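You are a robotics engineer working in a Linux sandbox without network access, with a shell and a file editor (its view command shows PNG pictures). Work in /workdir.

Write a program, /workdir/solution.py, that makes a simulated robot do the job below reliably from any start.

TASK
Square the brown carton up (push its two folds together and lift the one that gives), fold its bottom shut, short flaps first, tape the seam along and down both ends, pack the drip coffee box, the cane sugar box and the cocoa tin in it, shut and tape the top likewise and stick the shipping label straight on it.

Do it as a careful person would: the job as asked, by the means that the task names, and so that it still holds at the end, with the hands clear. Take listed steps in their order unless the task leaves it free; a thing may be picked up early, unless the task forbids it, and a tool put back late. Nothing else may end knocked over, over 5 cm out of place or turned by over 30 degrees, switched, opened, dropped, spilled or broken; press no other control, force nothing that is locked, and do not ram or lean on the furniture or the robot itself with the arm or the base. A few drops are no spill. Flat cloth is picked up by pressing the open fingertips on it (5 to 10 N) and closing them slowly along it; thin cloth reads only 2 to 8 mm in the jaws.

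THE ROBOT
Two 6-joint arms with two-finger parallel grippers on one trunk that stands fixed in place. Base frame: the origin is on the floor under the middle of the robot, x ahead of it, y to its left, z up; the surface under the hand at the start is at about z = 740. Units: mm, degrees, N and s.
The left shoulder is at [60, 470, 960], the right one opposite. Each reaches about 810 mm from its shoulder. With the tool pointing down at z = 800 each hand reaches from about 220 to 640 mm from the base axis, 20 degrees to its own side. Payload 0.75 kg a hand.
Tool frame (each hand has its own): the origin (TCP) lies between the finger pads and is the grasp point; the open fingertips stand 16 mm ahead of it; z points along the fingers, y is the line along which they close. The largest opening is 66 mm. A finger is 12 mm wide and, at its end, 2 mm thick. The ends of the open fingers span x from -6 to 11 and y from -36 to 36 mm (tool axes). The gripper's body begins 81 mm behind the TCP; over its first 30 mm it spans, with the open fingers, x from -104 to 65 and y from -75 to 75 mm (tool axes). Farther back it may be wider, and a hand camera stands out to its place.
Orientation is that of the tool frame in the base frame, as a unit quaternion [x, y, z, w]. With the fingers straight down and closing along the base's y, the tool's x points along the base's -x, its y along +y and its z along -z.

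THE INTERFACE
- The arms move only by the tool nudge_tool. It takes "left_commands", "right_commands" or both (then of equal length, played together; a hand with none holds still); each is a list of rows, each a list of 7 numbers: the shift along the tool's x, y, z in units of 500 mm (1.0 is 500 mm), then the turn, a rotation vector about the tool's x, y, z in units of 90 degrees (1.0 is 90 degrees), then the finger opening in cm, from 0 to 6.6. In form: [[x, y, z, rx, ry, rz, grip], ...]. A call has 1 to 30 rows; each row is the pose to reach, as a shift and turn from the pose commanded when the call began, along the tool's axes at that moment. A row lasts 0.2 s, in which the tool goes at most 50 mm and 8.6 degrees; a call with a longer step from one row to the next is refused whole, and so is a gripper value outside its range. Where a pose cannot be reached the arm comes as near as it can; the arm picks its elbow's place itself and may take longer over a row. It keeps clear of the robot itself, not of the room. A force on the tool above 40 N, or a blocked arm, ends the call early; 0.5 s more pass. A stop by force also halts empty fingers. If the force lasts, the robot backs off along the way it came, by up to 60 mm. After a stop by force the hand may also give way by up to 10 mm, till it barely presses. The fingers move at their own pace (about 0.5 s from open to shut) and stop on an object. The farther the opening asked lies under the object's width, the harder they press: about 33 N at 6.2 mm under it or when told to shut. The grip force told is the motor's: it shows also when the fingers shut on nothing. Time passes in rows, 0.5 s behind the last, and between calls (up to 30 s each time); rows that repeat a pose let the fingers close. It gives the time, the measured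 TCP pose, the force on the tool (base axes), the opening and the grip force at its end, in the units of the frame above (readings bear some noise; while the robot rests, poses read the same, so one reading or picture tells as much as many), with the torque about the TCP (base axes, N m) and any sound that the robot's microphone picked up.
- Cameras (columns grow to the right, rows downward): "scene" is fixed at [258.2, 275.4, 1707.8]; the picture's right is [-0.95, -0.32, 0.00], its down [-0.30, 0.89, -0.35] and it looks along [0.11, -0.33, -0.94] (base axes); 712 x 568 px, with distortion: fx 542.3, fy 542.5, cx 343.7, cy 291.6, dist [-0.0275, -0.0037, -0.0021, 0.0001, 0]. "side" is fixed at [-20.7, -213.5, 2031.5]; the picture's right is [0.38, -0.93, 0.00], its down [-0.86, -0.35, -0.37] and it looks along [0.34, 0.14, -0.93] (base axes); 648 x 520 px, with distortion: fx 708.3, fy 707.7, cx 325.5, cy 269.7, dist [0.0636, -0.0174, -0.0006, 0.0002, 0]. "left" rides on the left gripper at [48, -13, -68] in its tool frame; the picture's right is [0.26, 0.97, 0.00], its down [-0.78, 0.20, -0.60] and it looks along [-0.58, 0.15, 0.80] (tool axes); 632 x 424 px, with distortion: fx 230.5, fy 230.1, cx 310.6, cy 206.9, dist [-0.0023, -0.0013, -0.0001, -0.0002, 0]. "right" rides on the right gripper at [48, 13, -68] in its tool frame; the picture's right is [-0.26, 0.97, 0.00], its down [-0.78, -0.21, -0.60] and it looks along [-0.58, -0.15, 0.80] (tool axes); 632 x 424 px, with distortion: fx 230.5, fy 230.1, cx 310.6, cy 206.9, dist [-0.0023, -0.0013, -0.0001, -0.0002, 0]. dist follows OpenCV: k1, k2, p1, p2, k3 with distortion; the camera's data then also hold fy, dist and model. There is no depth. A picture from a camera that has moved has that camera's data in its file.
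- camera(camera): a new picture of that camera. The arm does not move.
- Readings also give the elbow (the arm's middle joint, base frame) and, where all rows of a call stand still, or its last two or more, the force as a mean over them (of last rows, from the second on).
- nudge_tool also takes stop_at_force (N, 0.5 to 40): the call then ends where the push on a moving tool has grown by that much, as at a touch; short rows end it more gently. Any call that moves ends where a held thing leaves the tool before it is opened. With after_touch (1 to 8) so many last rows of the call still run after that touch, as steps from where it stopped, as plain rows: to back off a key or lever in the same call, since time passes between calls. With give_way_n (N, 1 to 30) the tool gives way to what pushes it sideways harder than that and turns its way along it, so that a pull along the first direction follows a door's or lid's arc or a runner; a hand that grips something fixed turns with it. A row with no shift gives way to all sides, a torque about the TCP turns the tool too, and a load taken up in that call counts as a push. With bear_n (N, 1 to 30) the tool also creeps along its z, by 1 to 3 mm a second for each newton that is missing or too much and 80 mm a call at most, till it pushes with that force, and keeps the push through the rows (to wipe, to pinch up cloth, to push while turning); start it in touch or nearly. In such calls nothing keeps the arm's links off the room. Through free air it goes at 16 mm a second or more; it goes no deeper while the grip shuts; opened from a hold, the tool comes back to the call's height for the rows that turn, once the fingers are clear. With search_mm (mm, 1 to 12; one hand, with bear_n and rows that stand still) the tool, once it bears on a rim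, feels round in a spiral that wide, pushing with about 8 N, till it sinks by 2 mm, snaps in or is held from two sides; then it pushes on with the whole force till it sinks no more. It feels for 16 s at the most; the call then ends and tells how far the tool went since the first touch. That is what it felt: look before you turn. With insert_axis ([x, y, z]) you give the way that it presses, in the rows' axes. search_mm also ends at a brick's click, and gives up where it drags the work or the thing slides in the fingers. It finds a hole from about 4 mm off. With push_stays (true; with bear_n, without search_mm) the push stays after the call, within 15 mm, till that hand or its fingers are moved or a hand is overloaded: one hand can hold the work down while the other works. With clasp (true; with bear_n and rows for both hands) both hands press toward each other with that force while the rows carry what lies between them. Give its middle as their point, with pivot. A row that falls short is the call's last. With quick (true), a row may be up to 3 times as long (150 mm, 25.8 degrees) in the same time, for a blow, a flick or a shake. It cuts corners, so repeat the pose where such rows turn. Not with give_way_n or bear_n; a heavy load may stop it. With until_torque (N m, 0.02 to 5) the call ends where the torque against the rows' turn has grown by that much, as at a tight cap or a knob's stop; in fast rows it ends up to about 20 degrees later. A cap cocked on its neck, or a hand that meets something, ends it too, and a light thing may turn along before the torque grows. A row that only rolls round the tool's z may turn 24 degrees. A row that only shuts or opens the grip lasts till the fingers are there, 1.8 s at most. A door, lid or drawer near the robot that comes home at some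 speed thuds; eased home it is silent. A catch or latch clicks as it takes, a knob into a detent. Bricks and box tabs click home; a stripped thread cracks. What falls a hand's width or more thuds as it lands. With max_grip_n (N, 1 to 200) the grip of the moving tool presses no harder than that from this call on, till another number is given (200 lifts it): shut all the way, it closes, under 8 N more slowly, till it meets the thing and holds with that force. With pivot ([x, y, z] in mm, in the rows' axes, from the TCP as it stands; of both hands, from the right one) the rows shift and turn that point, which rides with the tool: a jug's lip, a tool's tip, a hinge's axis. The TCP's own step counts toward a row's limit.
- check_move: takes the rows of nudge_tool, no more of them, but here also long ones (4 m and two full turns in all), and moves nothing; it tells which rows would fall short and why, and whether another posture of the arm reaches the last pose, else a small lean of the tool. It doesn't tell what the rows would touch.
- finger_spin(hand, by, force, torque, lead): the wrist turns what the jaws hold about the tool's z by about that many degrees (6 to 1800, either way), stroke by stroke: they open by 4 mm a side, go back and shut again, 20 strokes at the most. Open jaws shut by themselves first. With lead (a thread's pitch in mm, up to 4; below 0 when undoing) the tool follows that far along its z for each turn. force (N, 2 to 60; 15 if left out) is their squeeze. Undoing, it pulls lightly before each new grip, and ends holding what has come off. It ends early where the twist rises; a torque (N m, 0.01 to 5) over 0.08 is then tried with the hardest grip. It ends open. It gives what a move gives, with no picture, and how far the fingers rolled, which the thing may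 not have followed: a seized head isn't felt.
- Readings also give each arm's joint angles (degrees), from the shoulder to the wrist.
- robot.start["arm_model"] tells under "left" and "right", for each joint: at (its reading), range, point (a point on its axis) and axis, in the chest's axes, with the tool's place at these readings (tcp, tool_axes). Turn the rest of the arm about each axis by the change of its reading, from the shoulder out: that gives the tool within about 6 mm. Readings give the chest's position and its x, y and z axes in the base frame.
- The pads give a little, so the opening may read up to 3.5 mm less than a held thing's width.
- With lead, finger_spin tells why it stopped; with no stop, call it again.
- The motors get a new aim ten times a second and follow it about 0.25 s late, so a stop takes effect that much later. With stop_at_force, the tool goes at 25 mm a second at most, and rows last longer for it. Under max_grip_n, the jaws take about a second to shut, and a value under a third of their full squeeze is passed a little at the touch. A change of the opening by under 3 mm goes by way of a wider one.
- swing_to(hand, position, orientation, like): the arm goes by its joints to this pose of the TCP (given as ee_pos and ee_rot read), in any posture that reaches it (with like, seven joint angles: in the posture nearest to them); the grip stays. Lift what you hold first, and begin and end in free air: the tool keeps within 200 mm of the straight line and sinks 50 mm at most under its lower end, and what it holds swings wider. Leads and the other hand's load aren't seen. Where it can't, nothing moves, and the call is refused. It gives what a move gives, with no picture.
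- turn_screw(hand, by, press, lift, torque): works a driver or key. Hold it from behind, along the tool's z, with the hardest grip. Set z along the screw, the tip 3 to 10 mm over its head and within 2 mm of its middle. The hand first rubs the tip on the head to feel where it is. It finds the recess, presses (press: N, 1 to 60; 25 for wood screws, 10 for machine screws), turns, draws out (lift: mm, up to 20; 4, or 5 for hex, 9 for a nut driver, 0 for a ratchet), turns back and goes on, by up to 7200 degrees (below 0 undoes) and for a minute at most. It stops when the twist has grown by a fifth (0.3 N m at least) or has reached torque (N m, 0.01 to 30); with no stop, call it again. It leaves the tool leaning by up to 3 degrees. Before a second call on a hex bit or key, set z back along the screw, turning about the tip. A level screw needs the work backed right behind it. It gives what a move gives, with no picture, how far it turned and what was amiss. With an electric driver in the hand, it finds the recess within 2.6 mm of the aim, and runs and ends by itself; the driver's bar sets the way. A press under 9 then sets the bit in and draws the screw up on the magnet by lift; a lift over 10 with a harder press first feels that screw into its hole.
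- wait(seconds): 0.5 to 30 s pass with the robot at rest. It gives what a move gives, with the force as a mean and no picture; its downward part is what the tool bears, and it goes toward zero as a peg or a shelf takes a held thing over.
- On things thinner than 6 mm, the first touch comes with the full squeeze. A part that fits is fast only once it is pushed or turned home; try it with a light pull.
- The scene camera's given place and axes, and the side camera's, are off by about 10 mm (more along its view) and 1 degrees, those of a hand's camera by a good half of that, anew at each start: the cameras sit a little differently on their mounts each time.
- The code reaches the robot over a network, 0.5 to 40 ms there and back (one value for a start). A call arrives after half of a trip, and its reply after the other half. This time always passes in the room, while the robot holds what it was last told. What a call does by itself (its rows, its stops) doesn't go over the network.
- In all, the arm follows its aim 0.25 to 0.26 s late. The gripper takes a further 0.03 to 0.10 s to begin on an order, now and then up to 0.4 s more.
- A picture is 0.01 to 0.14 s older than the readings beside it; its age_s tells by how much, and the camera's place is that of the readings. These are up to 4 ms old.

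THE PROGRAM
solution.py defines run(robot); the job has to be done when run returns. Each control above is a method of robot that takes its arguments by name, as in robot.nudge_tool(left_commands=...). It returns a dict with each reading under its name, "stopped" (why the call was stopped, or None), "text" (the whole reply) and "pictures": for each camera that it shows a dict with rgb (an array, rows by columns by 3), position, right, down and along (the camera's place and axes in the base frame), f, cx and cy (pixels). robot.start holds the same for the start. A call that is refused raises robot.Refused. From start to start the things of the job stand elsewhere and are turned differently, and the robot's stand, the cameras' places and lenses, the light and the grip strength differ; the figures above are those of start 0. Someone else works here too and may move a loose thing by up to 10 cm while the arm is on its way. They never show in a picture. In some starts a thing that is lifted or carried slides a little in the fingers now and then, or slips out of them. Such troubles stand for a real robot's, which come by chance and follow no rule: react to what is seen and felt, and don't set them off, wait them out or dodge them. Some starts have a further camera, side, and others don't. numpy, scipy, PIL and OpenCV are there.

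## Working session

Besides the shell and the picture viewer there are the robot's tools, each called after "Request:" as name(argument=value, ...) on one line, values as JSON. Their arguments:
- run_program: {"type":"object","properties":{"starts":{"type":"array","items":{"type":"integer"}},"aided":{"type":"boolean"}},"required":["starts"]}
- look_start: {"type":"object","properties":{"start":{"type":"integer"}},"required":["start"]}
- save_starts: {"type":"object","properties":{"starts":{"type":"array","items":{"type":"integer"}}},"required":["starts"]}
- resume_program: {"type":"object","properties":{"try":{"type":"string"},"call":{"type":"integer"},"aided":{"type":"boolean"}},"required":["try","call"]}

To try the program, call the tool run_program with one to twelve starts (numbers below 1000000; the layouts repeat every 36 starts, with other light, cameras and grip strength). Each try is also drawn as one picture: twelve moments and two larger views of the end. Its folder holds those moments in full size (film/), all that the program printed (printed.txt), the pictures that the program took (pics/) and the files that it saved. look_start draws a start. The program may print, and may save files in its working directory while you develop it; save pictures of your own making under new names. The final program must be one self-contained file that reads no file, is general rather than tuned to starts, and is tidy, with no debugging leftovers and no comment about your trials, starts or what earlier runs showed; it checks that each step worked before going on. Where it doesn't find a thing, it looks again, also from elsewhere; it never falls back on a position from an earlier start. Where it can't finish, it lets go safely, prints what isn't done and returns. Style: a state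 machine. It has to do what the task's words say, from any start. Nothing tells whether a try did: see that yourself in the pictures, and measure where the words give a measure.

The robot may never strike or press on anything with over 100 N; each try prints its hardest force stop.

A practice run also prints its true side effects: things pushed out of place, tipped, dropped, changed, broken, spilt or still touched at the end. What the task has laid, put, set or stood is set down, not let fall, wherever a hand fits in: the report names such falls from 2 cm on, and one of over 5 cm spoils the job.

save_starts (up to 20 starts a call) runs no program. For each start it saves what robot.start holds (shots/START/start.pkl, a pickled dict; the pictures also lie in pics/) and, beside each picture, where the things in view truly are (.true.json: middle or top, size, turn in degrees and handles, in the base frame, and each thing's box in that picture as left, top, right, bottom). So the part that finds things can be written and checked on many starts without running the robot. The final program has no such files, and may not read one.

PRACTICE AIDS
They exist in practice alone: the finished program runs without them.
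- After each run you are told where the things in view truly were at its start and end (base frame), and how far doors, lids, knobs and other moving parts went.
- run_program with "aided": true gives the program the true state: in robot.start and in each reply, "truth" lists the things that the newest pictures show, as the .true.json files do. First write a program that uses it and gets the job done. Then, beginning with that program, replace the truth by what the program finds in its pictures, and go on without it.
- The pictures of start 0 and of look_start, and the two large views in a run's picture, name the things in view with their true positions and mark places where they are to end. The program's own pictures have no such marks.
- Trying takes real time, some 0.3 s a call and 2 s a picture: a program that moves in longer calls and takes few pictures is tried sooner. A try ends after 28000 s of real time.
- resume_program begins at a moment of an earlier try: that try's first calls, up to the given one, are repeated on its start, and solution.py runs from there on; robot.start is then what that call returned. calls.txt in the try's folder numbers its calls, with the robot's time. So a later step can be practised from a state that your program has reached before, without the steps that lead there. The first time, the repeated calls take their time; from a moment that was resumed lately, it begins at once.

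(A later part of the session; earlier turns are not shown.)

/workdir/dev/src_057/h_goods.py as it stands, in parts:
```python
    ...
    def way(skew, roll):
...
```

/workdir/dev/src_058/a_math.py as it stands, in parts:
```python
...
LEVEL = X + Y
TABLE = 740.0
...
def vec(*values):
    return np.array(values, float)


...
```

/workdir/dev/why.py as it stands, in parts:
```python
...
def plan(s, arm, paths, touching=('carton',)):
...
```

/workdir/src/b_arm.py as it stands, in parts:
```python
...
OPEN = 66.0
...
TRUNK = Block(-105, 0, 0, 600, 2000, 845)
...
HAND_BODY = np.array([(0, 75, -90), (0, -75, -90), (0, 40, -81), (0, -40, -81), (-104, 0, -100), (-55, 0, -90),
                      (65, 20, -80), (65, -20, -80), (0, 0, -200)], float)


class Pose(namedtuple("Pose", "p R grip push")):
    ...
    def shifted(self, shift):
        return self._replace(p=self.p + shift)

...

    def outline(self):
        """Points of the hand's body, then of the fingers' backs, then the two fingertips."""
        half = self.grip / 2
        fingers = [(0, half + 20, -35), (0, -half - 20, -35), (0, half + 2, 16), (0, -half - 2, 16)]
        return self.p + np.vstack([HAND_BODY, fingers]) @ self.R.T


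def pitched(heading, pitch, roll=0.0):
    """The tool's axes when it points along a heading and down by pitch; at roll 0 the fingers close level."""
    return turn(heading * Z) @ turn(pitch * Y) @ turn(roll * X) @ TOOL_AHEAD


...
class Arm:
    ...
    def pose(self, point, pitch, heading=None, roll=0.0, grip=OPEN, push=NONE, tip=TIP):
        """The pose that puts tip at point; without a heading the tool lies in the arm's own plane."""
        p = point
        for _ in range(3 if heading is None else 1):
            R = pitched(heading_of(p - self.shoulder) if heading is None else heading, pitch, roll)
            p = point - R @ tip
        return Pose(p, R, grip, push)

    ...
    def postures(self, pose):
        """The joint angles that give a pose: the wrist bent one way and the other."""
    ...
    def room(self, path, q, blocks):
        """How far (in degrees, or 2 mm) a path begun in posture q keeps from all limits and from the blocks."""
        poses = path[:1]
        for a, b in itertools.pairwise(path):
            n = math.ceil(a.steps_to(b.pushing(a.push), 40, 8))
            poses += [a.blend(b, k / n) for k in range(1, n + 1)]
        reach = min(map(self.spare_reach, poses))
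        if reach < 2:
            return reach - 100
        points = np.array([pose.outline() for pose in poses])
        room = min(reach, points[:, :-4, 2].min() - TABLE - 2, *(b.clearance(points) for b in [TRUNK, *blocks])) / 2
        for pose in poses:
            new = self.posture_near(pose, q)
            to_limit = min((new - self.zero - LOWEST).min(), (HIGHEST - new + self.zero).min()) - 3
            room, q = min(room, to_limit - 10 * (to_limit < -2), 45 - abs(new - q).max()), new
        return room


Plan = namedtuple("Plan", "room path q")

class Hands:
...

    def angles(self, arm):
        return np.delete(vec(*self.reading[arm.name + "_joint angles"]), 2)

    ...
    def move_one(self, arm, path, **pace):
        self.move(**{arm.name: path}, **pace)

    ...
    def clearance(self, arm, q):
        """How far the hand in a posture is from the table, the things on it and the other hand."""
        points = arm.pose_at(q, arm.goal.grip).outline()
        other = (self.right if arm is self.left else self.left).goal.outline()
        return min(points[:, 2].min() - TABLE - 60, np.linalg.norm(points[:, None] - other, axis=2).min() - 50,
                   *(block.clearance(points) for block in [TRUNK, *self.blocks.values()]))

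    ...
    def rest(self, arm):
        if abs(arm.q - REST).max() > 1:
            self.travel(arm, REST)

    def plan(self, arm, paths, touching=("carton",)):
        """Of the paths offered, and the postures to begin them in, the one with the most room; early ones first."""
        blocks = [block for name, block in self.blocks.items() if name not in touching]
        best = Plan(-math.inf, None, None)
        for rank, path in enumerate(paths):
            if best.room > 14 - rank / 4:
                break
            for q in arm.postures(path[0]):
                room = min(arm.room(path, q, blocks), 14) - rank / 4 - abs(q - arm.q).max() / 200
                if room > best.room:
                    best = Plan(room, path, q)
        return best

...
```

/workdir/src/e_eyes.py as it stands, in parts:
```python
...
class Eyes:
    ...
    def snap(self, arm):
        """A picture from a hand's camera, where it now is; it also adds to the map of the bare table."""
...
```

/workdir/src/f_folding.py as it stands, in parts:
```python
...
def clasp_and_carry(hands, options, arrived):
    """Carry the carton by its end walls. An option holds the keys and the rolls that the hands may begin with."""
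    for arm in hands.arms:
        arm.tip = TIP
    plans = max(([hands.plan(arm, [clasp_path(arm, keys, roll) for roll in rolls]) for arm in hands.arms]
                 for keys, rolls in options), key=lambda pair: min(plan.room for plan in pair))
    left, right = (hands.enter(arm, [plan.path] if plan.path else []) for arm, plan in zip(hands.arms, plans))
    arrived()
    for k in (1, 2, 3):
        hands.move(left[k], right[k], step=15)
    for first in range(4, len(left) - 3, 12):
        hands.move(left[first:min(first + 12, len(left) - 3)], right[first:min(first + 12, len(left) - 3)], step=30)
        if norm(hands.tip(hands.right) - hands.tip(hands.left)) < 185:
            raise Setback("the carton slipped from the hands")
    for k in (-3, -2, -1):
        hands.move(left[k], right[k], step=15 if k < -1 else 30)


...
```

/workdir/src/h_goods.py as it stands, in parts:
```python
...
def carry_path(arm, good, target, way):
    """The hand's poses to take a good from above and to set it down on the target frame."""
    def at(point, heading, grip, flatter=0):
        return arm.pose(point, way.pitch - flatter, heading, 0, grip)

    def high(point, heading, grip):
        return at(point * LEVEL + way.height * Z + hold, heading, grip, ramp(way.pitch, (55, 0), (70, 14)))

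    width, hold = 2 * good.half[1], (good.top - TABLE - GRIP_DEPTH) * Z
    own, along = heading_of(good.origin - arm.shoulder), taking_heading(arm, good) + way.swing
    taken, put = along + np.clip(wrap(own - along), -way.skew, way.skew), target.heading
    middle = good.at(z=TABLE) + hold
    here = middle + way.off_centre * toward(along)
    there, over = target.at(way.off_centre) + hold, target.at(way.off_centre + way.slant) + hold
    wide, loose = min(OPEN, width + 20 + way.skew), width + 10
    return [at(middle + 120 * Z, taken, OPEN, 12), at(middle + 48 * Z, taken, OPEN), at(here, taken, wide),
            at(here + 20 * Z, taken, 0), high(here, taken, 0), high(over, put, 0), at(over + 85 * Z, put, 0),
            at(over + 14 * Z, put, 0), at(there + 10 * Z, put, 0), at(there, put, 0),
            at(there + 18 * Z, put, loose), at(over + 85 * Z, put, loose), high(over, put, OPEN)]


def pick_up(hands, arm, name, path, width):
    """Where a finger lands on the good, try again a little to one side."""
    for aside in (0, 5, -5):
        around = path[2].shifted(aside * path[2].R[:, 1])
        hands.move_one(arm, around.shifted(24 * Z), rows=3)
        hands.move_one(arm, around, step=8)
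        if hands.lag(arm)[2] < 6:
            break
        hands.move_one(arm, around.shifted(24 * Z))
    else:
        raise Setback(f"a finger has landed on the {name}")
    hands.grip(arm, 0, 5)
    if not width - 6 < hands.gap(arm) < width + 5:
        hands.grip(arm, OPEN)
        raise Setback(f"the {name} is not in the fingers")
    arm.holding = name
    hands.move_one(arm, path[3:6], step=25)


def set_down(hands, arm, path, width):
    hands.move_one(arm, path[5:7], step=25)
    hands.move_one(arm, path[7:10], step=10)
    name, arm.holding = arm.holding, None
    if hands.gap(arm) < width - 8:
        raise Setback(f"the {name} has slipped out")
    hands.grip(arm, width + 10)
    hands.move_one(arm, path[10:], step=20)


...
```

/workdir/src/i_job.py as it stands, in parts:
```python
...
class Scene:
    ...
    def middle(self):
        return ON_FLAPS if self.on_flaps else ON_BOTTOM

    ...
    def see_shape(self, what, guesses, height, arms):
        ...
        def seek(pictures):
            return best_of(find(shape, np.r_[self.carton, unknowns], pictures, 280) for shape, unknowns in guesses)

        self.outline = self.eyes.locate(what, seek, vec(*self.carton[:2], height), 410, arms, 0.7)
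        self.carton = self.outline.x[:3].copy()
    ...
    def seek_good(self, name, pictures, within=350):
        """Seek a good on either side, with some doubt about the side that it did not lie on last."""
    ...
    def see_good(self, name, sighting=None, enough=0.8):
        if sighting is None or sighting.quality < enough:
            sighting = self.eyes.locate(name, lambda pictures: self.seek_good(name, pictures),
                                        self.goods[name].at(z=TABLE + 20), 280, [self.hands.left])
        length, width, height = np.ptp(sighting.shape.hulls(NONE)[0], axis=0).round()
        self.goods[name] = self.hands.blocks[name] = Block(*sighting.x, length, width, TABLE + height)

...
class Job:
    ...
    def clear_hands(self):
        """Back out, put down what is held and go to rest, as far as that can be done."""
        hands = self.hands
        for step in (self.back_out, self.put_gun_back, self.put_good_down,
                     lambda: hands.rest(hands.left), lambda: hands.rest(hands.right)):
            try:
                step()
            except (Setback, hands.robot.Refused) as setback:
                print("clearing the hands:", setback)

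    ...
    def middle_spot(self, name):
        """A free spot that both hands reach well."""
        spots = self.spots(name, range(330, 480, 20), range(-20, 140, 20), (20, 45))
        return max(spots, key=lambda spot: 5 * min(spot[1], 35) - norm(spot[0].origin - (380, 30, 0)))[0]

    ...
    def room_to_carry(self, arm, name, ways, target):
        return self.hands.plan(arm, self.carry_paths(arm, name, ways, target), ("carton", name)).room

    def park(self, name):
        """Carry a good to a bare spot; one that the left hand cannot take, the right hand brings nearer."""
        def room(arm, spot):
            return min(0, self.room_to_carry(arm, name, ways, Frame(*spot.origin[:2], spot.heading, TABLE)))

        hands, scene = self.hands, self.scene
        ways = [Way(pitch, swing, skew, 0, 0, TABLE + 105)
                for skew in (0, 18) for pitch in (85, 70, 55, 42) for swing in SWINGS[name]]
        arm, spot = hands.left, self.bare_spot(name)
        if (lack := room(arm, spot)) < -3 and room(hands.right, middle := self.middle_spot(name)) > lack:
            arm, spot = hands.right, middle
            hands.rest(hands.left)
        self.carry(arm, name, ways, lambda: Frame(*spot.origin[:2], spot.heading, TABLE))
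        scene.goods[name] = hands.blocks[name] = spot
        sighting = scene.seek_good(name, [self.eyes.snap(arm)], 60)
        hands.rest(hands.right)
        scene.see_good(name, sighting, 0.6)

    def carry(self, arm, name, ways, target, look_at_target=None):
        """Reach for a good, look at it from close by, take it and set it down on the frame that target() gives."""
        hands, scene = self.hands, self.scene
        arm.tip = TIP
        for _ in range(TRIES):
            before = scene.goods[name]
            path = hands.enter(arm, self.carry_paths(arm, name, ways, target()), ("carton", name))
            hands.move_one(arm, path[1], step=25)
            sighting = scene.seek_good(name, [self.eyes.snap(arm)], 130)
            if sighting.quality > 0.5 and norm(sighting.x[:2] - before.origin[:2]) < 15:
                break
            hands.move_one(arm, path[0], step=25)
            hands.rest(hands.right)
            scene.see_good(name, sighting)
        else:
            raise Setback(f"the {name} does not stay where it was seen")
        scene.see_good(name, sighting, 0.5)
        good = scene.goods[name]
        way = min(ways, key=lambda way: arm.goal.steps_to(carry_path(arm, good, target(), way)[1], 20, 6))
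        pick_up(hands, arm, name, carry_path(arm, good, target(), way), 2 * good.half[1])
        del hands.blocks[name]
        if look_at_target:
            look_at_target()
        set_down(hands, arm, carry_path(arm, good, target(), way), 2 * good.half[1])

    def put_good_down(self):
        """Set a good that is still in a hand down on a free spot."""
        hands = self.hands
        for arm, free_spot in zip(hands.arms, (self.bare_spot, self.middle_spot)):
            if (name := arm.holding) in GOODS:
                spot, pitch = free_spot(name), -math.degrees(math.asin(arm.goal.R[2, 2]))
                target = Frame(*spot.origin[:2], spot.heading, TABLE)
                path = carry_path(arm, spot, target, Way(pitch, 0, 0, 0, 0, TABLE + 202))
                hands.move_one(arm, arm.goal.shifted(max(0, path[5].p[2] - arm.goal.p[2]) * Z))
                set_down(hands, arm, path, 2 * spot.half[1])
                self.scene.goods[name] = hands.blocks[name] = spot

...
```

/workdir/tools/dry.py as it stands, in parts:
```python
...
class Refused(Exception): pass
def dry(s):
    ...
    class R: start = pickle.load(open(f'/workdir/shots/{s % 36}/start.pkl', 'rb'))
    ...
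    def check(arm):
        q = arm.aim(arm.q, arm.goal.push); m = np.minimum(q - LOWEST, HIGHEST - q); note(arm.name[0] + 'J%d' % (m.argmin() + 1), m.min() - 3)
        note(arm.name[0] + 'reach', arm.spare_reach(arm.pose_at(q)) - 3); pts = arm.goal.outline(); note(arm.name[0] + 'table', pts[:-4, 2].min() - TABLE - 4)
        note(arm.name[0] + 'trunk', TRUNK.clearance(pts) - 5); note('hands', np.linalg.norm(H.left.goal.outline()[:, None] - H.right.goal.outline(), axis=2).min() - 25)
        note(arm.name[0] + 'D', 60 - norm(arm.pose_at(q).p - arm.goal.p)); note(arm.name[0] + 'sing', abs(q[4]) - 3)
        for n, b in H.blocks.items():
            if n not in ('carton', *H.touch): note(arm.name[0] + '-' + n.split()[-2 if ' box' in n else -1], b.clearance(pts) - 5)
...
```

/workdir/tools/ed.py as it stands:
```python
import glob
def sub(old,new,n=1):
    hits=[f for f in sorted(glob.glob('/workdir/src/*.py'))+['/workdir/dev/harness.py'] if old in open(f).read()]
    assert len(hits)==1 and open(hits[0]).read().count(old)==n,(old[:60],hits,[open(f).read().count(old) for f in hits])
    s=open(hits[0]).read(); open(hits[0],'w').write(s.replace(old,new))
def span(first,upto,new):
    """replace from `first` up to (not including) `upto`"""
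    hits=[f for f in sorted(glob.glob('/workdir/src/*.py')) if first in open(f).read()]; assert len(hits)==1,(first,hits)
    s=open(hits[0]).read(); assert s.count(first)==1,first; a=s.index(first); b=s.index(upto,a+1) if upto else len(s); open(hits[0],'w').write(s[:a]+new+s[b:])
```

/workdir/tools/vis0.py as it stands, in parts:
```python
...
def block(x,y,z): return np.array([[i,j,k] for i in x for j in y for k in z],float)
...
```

View /workdir/view/m.png

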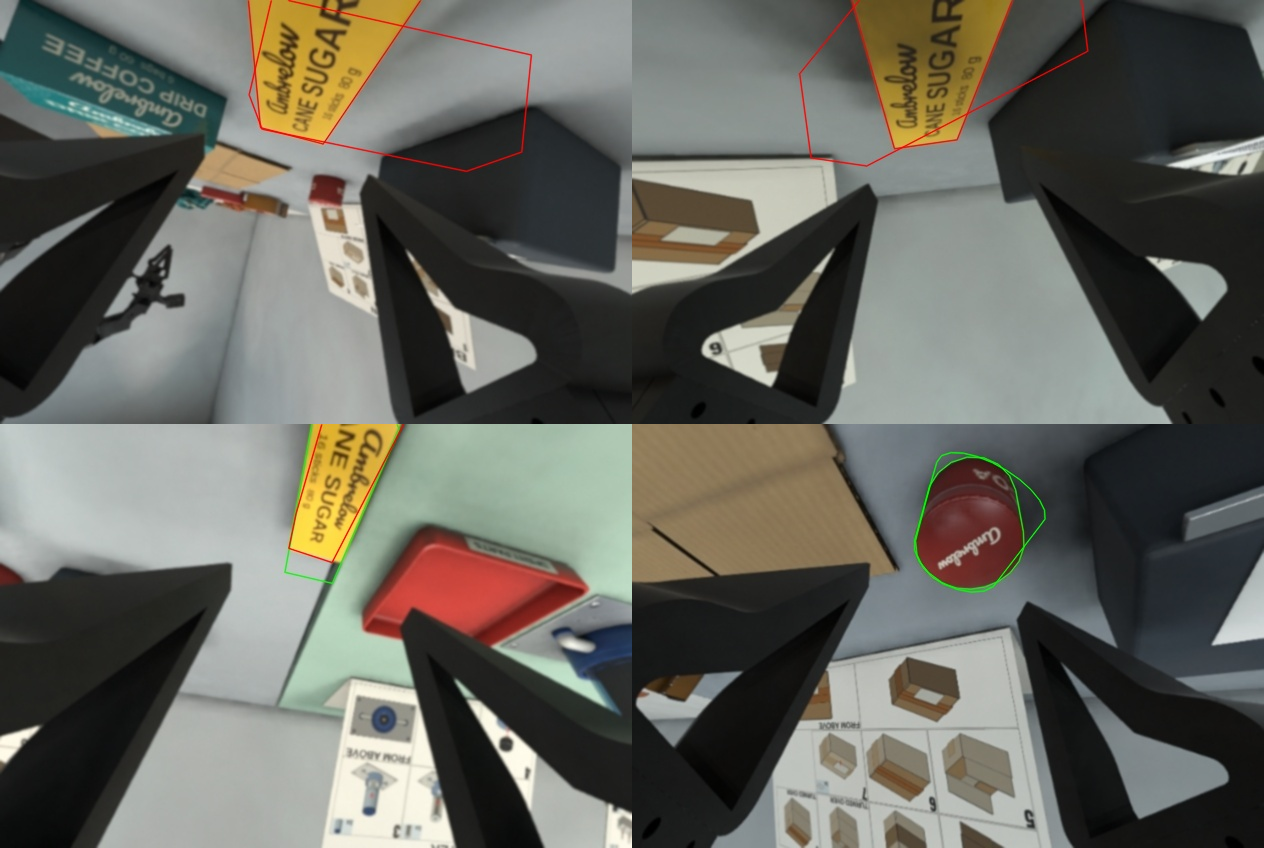

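```bash
cd /workdir && grep -n "outline()\|:-4\|\.room" src/*.py tools/dry.py dev/why.py | cut -c1-150; python3 - <<'E'
exec(open('/workdir/tools/ed.py').read())
span('''    def outline(self):''','''def pitched(''','''    def outline(self):
        """Points of the hand's body, then points along the fingers' backs."""
        back = FINGER_BACK + self.grip / 2 * Y
        return self.p + np.vstack([HAND_BODY, back, back * (1, -1, 1)]) @ self.R.T


''')
sub('''(65, 20, -80), (65, -20, -80), (0, 0, -200)], float)
''','''(65, 20, -80), (65, -20, -80), (0, 0, -200)], float)
FINGER_BACK = vec(5, 2, 16) + np.outer(range(0, 76, 15), (.25, .42, -1))
''')
sub('''        room = min(reach, points[:, :-4, 2].min() - TABLE - 2, *(b.clearance(points) for b in [TRUNK, *blocks])) / 2
''','''        over_table = points[:, :len(HAND_BODY), 2].min() - TABLE - 2
        room = min(reach, over_table, *(block.clearance(points) for block in [TRUNK, *blocks])) / 2
''')
sub('''Plan = namedtuple("Plan", "room path q")''','''Plan = namedtuple("Plan", "merit room path q")''')
span('''        best = Plan(-math.inf, None, None)''','''        return best

    def enter''','''        best = Plan(-math.inf, -math.inf, None, None)
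        for rank, path in enumerate(paths):
            if best.merit > 14 - rank / 4:
                break
            for q in arm.postures(path[0]):
                room = min(arm.room(path, q, blocks), 14)
                if (merit := room - rank / 4 - abs(q - arm.q).max() / 200) > best.merit:
                    best = Plan(merit, room, path, q)
''')
sub('''min(plan.room for plan in pair)''','''min(plan.merit for plan in pair)''')
sub('''    return [at(middle + 120 * Z, taken, OPEN, 12), at(middle + 48 * Z, taken, OPEN), at(here, taken, wide),
''','''    view = middle + pitched(taken, way.pitch) @ vec(15, 0, -62)
    return [at(view * LEVEL + (middle[2] + 120) * Z, taken, OPEN, 12), at(view, taken, OPEN),
            at(here + 24 * Z, taken, wide), at(here, taken, wide),
''')
sub('''        around = path[2].shifted(aside * path[2].R[:, 1])
        hands.move_one(arm, around.shifted(24 * Z), rows=3)
''','''        above, around = (pose.shifted(aside * pose.R[:, 1]) for pose in path[2:4])
        hands.move_one(arm, above, rows=3)
''')
sub('''        hands.move_one(arm, around.shifted(24 * Z))''','''        hands.move_one(arm, above)''')
sub('''path[3:6], step=25)''','''path[4:7], step=25)''')
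sub('''    hands.move_one(arm, path[5:7], step=25)
    hands.move_one(arm, path[7:10], step=10)''','''    hands.move_one(arm, path[6:8], step=25)
    hands.move_one(arm, path[8:11], step=10)''')
sub('''path[10:], step=20)''','''path[11:], step=20)''')
sub('''max(0, path[5].p[2] - arm.goal.p[2])''','''max(0, path[6].p[2] - arm.goal.p[2])''')
sub('''            return min(0, self.room_to_carry(''','''            return min(4, self.room_to_carry(''')
sub('''        if (lack := room(arm, spot)) < -3 and room(hands.right, middle := self.middle_spot(name)) > lack:
            arm, spot = hands.right, middle
            hands.rest(hands.left)
''','''        if (tight := room(arm, spot)) < 4 and room(hands.right, middle := self.middle_spot(name)) > tight:
            arm, spot = hands.right, middle
''')
sub('''        sighting = scene.seek_good(name, [self.eyes.snap(arm)], 60)
        hands.rest(hands.right)
        scene.see_good(name, sighting, 0.6)
''','''        hands.rest(hands.right)
''')
sub('''            before = scene.goods[name]
''','''            before = scene.goods[name]
            hands.rest(hands.other(arm))
''')
sub('''        other = (self.right if arm is self.left else self.left).goal.outline()''','''        other = self.other(arm).goal.outline()''')
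sub('''    def angles(self, arm):''','''    def other(self, arm):
        return self.right if arm is self.left else self.left

    def angles(self, arm):''')
E
sed -i 's/pts\[:-4, 2\]/pts[:9, 2]/' tools/dry.py dev/why.py; sed -n '/^def carry_path/,/^def set_down/p' src/h_goods.py; python3 tools/dry.py 9 11 25 26 35 28 1 23| sed 's/check_packing2:swing-hands=-3//; s/shut2:ltrunk=-4//; s/stand_up:ltrunk=-1//' | cut -c1-170
```

```text
src/b_arm.py:180:        points = np.array([pose.outline() for pose in poses])
src/b_arm.py:181:        room = min(reach, points[:, :-4, 2].min() - TABLE - 2, *(b.clearance(points) for b in [TRUNK, *blocks])) / 2
src/b_arm.py:341:        points = arm.pose_at(q, arm.goal.grip).outline()
src/b_arm.py:342:        other = (self.right if arm is self.left else self.left).goal.outline()
src/b_arm.py:372:            if best.room > 14 - rank / 4:
src/b_arm.py:375:                room = min(arm.room(path, q, blocks), 14) - rank / 4 - abs(q - arm.q).max() / 200
src/b_arm.py:376:                if room > best.room:
src/b_arm.py:383:        if plan.room < -10:
src/f_folding.py:101:                 for keys, rolls in options), key=lambda pair: min(plan.room for plan in pair))
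src/i_job.py:321:        return self.hands.plan(arm, self.carry_paths(arm, name, ways, target), ("carton", name)).room
src/i_job.py:326:            return min(0, self.room_to_carry(arm, name, ways, Frame(*spot.origin[:2], spot.heading, TABLE)))
src/i_job.py:585:        awkward = self.in_the_way(name, 15) or self.room_to_carry(hands.left, name, ways, target()) < -5
src/i_job.py:612:        if hands.plan(hands.left, label_paths(scene.label, scene.top), ("feeder",)).room < -2:
tools/dry.py:21:        note(arm.name[0] + 'reach', arm.spare_reach(arm.pose_at(q)) - 3); pts = arm.goal.outline(); note(arm.name[0] + 'table', pts[:-
tools/dry.py:22:        note(arm.name[0] + 'trunk', TRUNK.clearance(pts) - 5); note('hands', np.linalg.norm(H.left.goal.outline()[:, None] - H.right.g
tools/dry.py:35:            arm.q = q0 + (q - q0) * t; arm.goal = arm.pose_at(arm.q, arm.goal.grip); pts = arm.goal.outline()
tools/dry.py:37:            note('swing-hands', np.linalg.norm(H.left.goal.outline()[:, None] - H.right.goal.outline(), axis=2).min() - 90)
tools/dry.py:44:        p = H.plan(arm, paths, touching); note(arm.name[0] + 'room', p.room)
tools/dry.py:45:        if V: out.append(f'   {job.state} {arm.name} room {p.room:.0f} opt {[k for k, x in enumerate(paths) if x is p.path]} {p.q}')
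dev/why.py:5:    if p.room < WHY and not getattr(s, 'told', 0) > 1:
dev/why.py:17:                    pts = pose.outline(); note('table', (pts[:-4, 2].min() - TABLE - 2) / 2, i)
def carry_path(arm, good, target, way):
    """The hand's poses to take a good from above and to set it down on the target frame."""
    def at(point, heading, grip, flatter=0):
        return arm.pose(point, way.pitch - flatter, heading, 0, grip)

    def high(point, heading, grip):
        return at(point * LEVEL + way.height * Z + hold, heading, grip, ramp(way.pitch, (55, 0), (70, 14)))

    width, hold = 2 * good.half[1], (good.top - TABLE - GRIP_DEPTH) * Z
    own, along = heading_of(good.origin - arm.shoulder), taking_heading(arm, good) + way.swing
    taken, put = along + np.clip(wrap(own - along), -way.skew, way.skew), target.heading
    middle = good.at(z=TABLE) + hold
    here = middle + way.off_centre * toward(along)
    there, over = target.at(way.off_centre) + hold, target.at(way.off_centre + way.slant) + hold
    wide, loose = min(OPEN, width + 20 + way.skew), width + 10
    view = middle + pitched(taken, way.pitch) @ vec(15, 0, -62)
    return [at(view * LEVEL + (middle[2] + 120) * Z, taken, OPEN, 12), at(view, taken, OPEN),
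            at(here + 24 * Z, taken, wide), at(here, taken, wide),
            at(here + 20 * Z, taken, 0), high(here, taken, 0), high(over, put, 0), at(over + 85 * Z, put, 0),
            at(over + 14 * Z, put, 0), at(there + 10 * Z, put, 0), at(there, put, 0),
            at(there + 18 * Z, put, loose), at(over + 85 * Z, put, loose), high(over, put, OPEN)]


def pick_up(hands, arm, name, path, width):
    """Where a finger lands on the good, try again a little to one side."""
    for aside in (0, 5, -5):
        above, around = (pose.shifted(aside * pose.R[:, 1]) for pose in path[2:4])
        hands.move_one(arm, above, rows=3)
        hands.move_one(arm, around, step=8)
        if hands.lag(arm)[2] < 6:
            break
        hands.move_one(arm, above)
    else:
        raise Setback(f"a finger has landed on the {name}")
    hands.grip(arm, 0, 5)
    if not width - 6 < hands.gap(arm) < width + 5:
        hands.grip(arm, OPEN)
        raise Setback(f"the {name} is not in the fingers")
    arm.holding = name
    hands.move_one(arm, path[4:7], step=25)


def set_down(hands, arm, path, width):
9 flat [ 385. -115.  -85.] bot [378. -55. -56.] pack [375. -20. -50.] carried 2 calls 406 rows 1879
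   clear_table:ljump=-5 clear_table:l-feeder=-4  stick_label2:hands=-5
   clear_table left drip coffee box to [500. 385.   0.] spare 117
   clear_table left cocoa tin to [320. 385.   0.] spare 100
11 flat [ 365. -125.  -75.] bot [378. -55. -56.] pack [375. -20. -50.] carried 4 calls 427 rows 1978
    
   clear_table left cane sugar box to [340. 280.   0.] spare 16
   clear_table left drip coffee box to [480. 265.   0.] spare 56
   clear_table right cocoa tin to [370.  20.  20.] spare -100
   clear_table left cocoa tin to [580. 265.   0.] spare 26
25 flat [385. -95. -95.] bot [378. -55. -56.] pack [375. -20. -50.] carried 3 calls 416 rows 1922
   clear_table:l-feeder=-3 square:lD=-5  stick_label2:hands=-5
   clear_table left drip coffee box to [340. 400.   0.] spare 112
   clear_table left cane sugar box to [480. 400.   0.] spare 126
   clear_table left cocoa tin to [320. 310.   0.] spare 21
26 flat [ 385. -115.  -75.] bot [378. -55. -56.] pack [375. -20. -50.] carried 3 calls 417 rows 1950
   calibrate:swing-hands=-6 
   clear_table left cane sugar box to [340. 415.   0.] spare 133
   clear_table left drip coffee box to [480. 415.   0.] spare 147
   clear_table left cocoa tin to [320. 310. -45.] spare 40
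35 flat [ 385. -115.  -75.] bot [378. -55. -56.] pack [375. -20. -50.] carried 3 calls 415 rows 1923
    stick_label2:hands=-1
   clear_table left cane sugar box to [340. 340.   0.] spare 61
   clear_table left drip coffee box to [480. 340.   0.] spare 78
   clear_table left cocoa tin to [420. 250.   0.] spare 0
28 flat [ 385. -115.  -75.] bot [378. -55. -56.] pack [375. -20. -50.] carried 4 calls 427 rows 1986
    stick_label2:hands=-1
   clear_table left drip coffee box to [340. 295.   0.] spare 21
   clear_table left cocoa tin to [460. 295.   0.] spare 51
   clear_table right cane sugar box to [370.  20.  20.] spare -102
   clear_table left cane sugar box to [580. 295.   0.] spare 36
1 flat [385. -95. -75.] bot [378. -55. -56.] pack [375. -20. -50.] carried 6 calls 447 rows 2057
   square:l-tin=-5 pack2:lswing-carton=-30  stick_label2:hands=-5
   clear_table left cane sugar box to [340. 340.   0.] spare 51
   clear_table left drip coffee box to [320. 265.   0.] spare -21
   clear_table right cocoa tin to [370.  60.  20.] spare -93
   clear_table right cocoa tin to [370.  60.  20.] spare -93
   clear_table right cocoa tin to [370.  60.  20.] spare -93
   pack left cocoa tin to [320. 310. -45.] spare 21
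23 flat [ 385. -115.  -85.] bot [378. -55. -56.] pack [375. -20. -50.] carried 3 calls 416 rows 1921
   
   clear_table left drip coffee box to [340. 385.   0.] spare 99
   clear_table left cane sugar box to [480. 400.   0.] spare 137
   clear_table left cocoa tin to [320. 280. -45.] spare 11
```

```bash
cd /workdir && wc -l src/*.py && cat tools/b.sh && ls runs | tail -20
```

```text
   122 src/a_math.py
   392 src/b_arm.py
   216 src/c_vision.py
   126 src/d_shapes.py
   136 src/e_eyes.py
   217 src/f_folding.py
   251 src/g_taping.py
   127 src/h_goods.py
   628 src/i_job.py
  2215 total
# tools/b.sh ['python settings']  -> solution.py with the harness;  tools/b.sh final -> without
cd /workdir; if [ "$1" = final ]; then cat src/*.py > solution.py; else (cat src/*.py dev/harness.py; echo "$1") > solution.py; fi; python3 -m py_compile solution.py
058_start1
058_start10
058_start11
058_start16
058_start28
058_start29
058_start4
058_start5
058_start6
058_start7
058_start8
058_start9
059_start11
059_start14
059_start24
059_start28
059_start35
059_start5
059_start6
059_start9
```

```bash
cd /workdir && cat src/h_goods.py
```

```text
# ------------------------------------------------------------------------------------- goods and label

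# How a good is taken and put: the hand's pitch, its heading from a box's length or else from the arm's own plane,
# how far it may be askew to a box, how far from the middle it grips, how far along from the place it comes down,
# and how high it carries.
Way = namedtuple("Way", "pitch swing skew off_centre slant height")
GRIP_DEPTH = 14


def taking_heading(arm, good):
    """The hand lies along a box, and in the arm's own plane for the tin."""
    own = heading_of(good.origin - arm.shoulder)
    return own + wrap(good.heading - own, 180) * (good.half[0] != good.half[1])


def carry_path(arm, good, target, way):
    """The hand's poses to take a good from above and to set it down on the target frame."""
    def at(point, heading, grip, flatter=0):
        return arm.pose(point, way.pitch - flatter, heading, 0, grip)

    def high(point, heading, grip):
        return at(point * LEVEL + way.height * Z + hold, heading, grip, ramp(way.pitch, (55, 0), (70, 14)))

    width, hold = 2 * good.half[1], (good.top - TABLE - GRIP_DEPTH) * Z
    own, along = heading_of(good.origin - arm.shoulder), taking_heading(arm, good) + way.swing
    taken, put = along + np.clip(wrap(own - along), -way.skew, way.skew), target.heading
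    middle = good.at(z=TABLE) + hold
    here = middle + way.off_centre * toward(along)
    there, over = target.at(way.off_centre) + hold, target.at(way.off_centre + way.slant) + hold
    wide, loose = min(OPEN, width + 20 + way.skew), width + 10
    view = middle + pitched(taken, way.pitch) @ vec(15, 0, -62)
    return [at(view * LEVEL + (middle[2] + 120) * Z, taken, OPEN, 12), at(view, taken, OPEN),
            at(here + 24 * Z, taken, wide), at(here, taken, wide),
            at(here + 20 * Z, taken, 0), high(here, taken, 0), high(over, put, 0), at(over + 85 * Z, put, 0),
            at(over + 14 * Z, put, 0), at(there + 10 * Z, put, 0), at(there, put, 0),
            at(there + 18 * Z, put, loose), at(over + 85 * Z, put, loose), high(over, put, OPEN)]


def pick_up(hands, arm, name, path, width):
    """Where a finger lands on the good, try again a little to one side."""
    for aside in (0, 5, -5):
        above, around = (pose.shifted(aside * pose.R[:, 1]) for pose in path[2:4])
        hands.move_one(arm, above, rows=3)
        hands.move_one(arm, around, step=8)
        if hands.lag(arm)[2] < 6:
            break
        hands.move_one(arm, above)
    else:
        raise Setback(f"a finger has landed on the {name}")
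    hands.grip(arm, 0, 5)
    if not width - 6 < hands.gap(arm) < width + 5:
        hands.grip(arm, OPEN)
        raise Setback(f"the {name} is not in the fingers")
    arm.holding = name
    hands.move_one(arm, path[4:7], step=25)


def set_down(hands, arm, path, width):
    hands.move_one(arm, path[6:8], step=25)
    hands.move_one(arm, path[8:11], step=10)
    name, arm.holding = arm.holding, None
    if hands.gap(arm) < width - 8:
        raise Setback(f"the {name} has slipped out")
    hands.grip(arm, width + 10)
    hands.move_one(arm, path[11:], step=20)


LABEL_SIDE = 39   # from the seam to the label's middle
LABEL_GRIPS = list(itertools.product((0, -20, -40, -60), (90, -90)))   # the hand's skew and roll


def on_label(frame, u, v, z, pitch, opening, grip):
    R = turn(frame.heading * Z) @ turn(pitch * Y) @ pitched(grip[0], 0, grip[1])
    return Pose(frame.at(u, v, z) - R @ TIP, R, opening, NONE)


def peeling(label, grip):
    keys = [(-30, 90, 30), (-25, 25, 30), (-20, 0, 30), (15, 0, 30), (14, 12, 0), (8, 30, 0), (-10, 60, 0), (-40, 120, 0)]
    return [on_label(label, u - 50, 0, LABEL_HEIGHT + z, 20, opening, grip) for u, z, opening in keys]


def laying(top, grip):
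    keys = [(-44, 90, 0), (-40, 35, 0), (-38, 12, 0), (-75, 12, 14), (-120, 80, 30)]
    return [on_label(top, u, LABEL_SIDE, z, 25, opening, grip) for u, z, opening in keys]


def label_paths(label, top):
    return [peeling(label, grip) + laying(top, grip)[:2] for grip in LABEL_GRIPS]


def lay_label(hands, paths, arrived, see_top):
    """Peel the label off by its free end, lay it on the carton's top beside the seam and press it down all over."""
    def fingers(u, z, press=0):
        return right.pose(top.at(u, LABEL_SIDE, z), 62, top.heading + 90, 0, 0, -press * Z, LOWER_EDGE)

    left, right = hands.arms
    left.tip, right.tip = TIP, LOWER_EDGE
    hands.rest(right)
    path = hands.enter(left, paths, ("feeder",))
    arrived()
    hands.move(left=path[1:3], step=15)
    hands.move(left=path[3], step=8)
    hands.grip(left, 0, 5)
    hands.move(left=path[4:7], step=6)
    hands.move(left=path[7], step=15)
    top = see_top()
    hands.rest(right)
    path = laying(top, next(grip for grip, other in zip(LABEL_GRIPS, paths) if other is path))
    hands.move(left=path[0], step=15)
    waiting = fingers(90, 90).shifted(-80 * top.v)
    hands.enter(right, [[waiting, fingers(20, 1), fingers(-45, 1)]])
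    hands.move(left=path[1], right=waiting, step=8)
    hands.move(left=path[2], step=5)
    hands.move(right=fingers(20, 30), step=30)
    hands.move(right=fingers(20, 0, 6), step=5)
    hands.grip(left, 14)
    hands.move(left=path[3], step=5)
    hands.move(left=path[4])
    hands.move(right=fingers(20, 12))
    for u in (6, -8, -22, -34, -45, 32, 43):
        for v in (-18, 18):
            hands.move(right=[fingers(u, z, press).shifted(v * top.v) for z, press in ((12, 0), (2, 0), (0, 7), (0, 7))],
                       step=12)
            hands.move(right=fingers(u, 12).shifted(v * top.v))
    hands.move(right=waiting)
```

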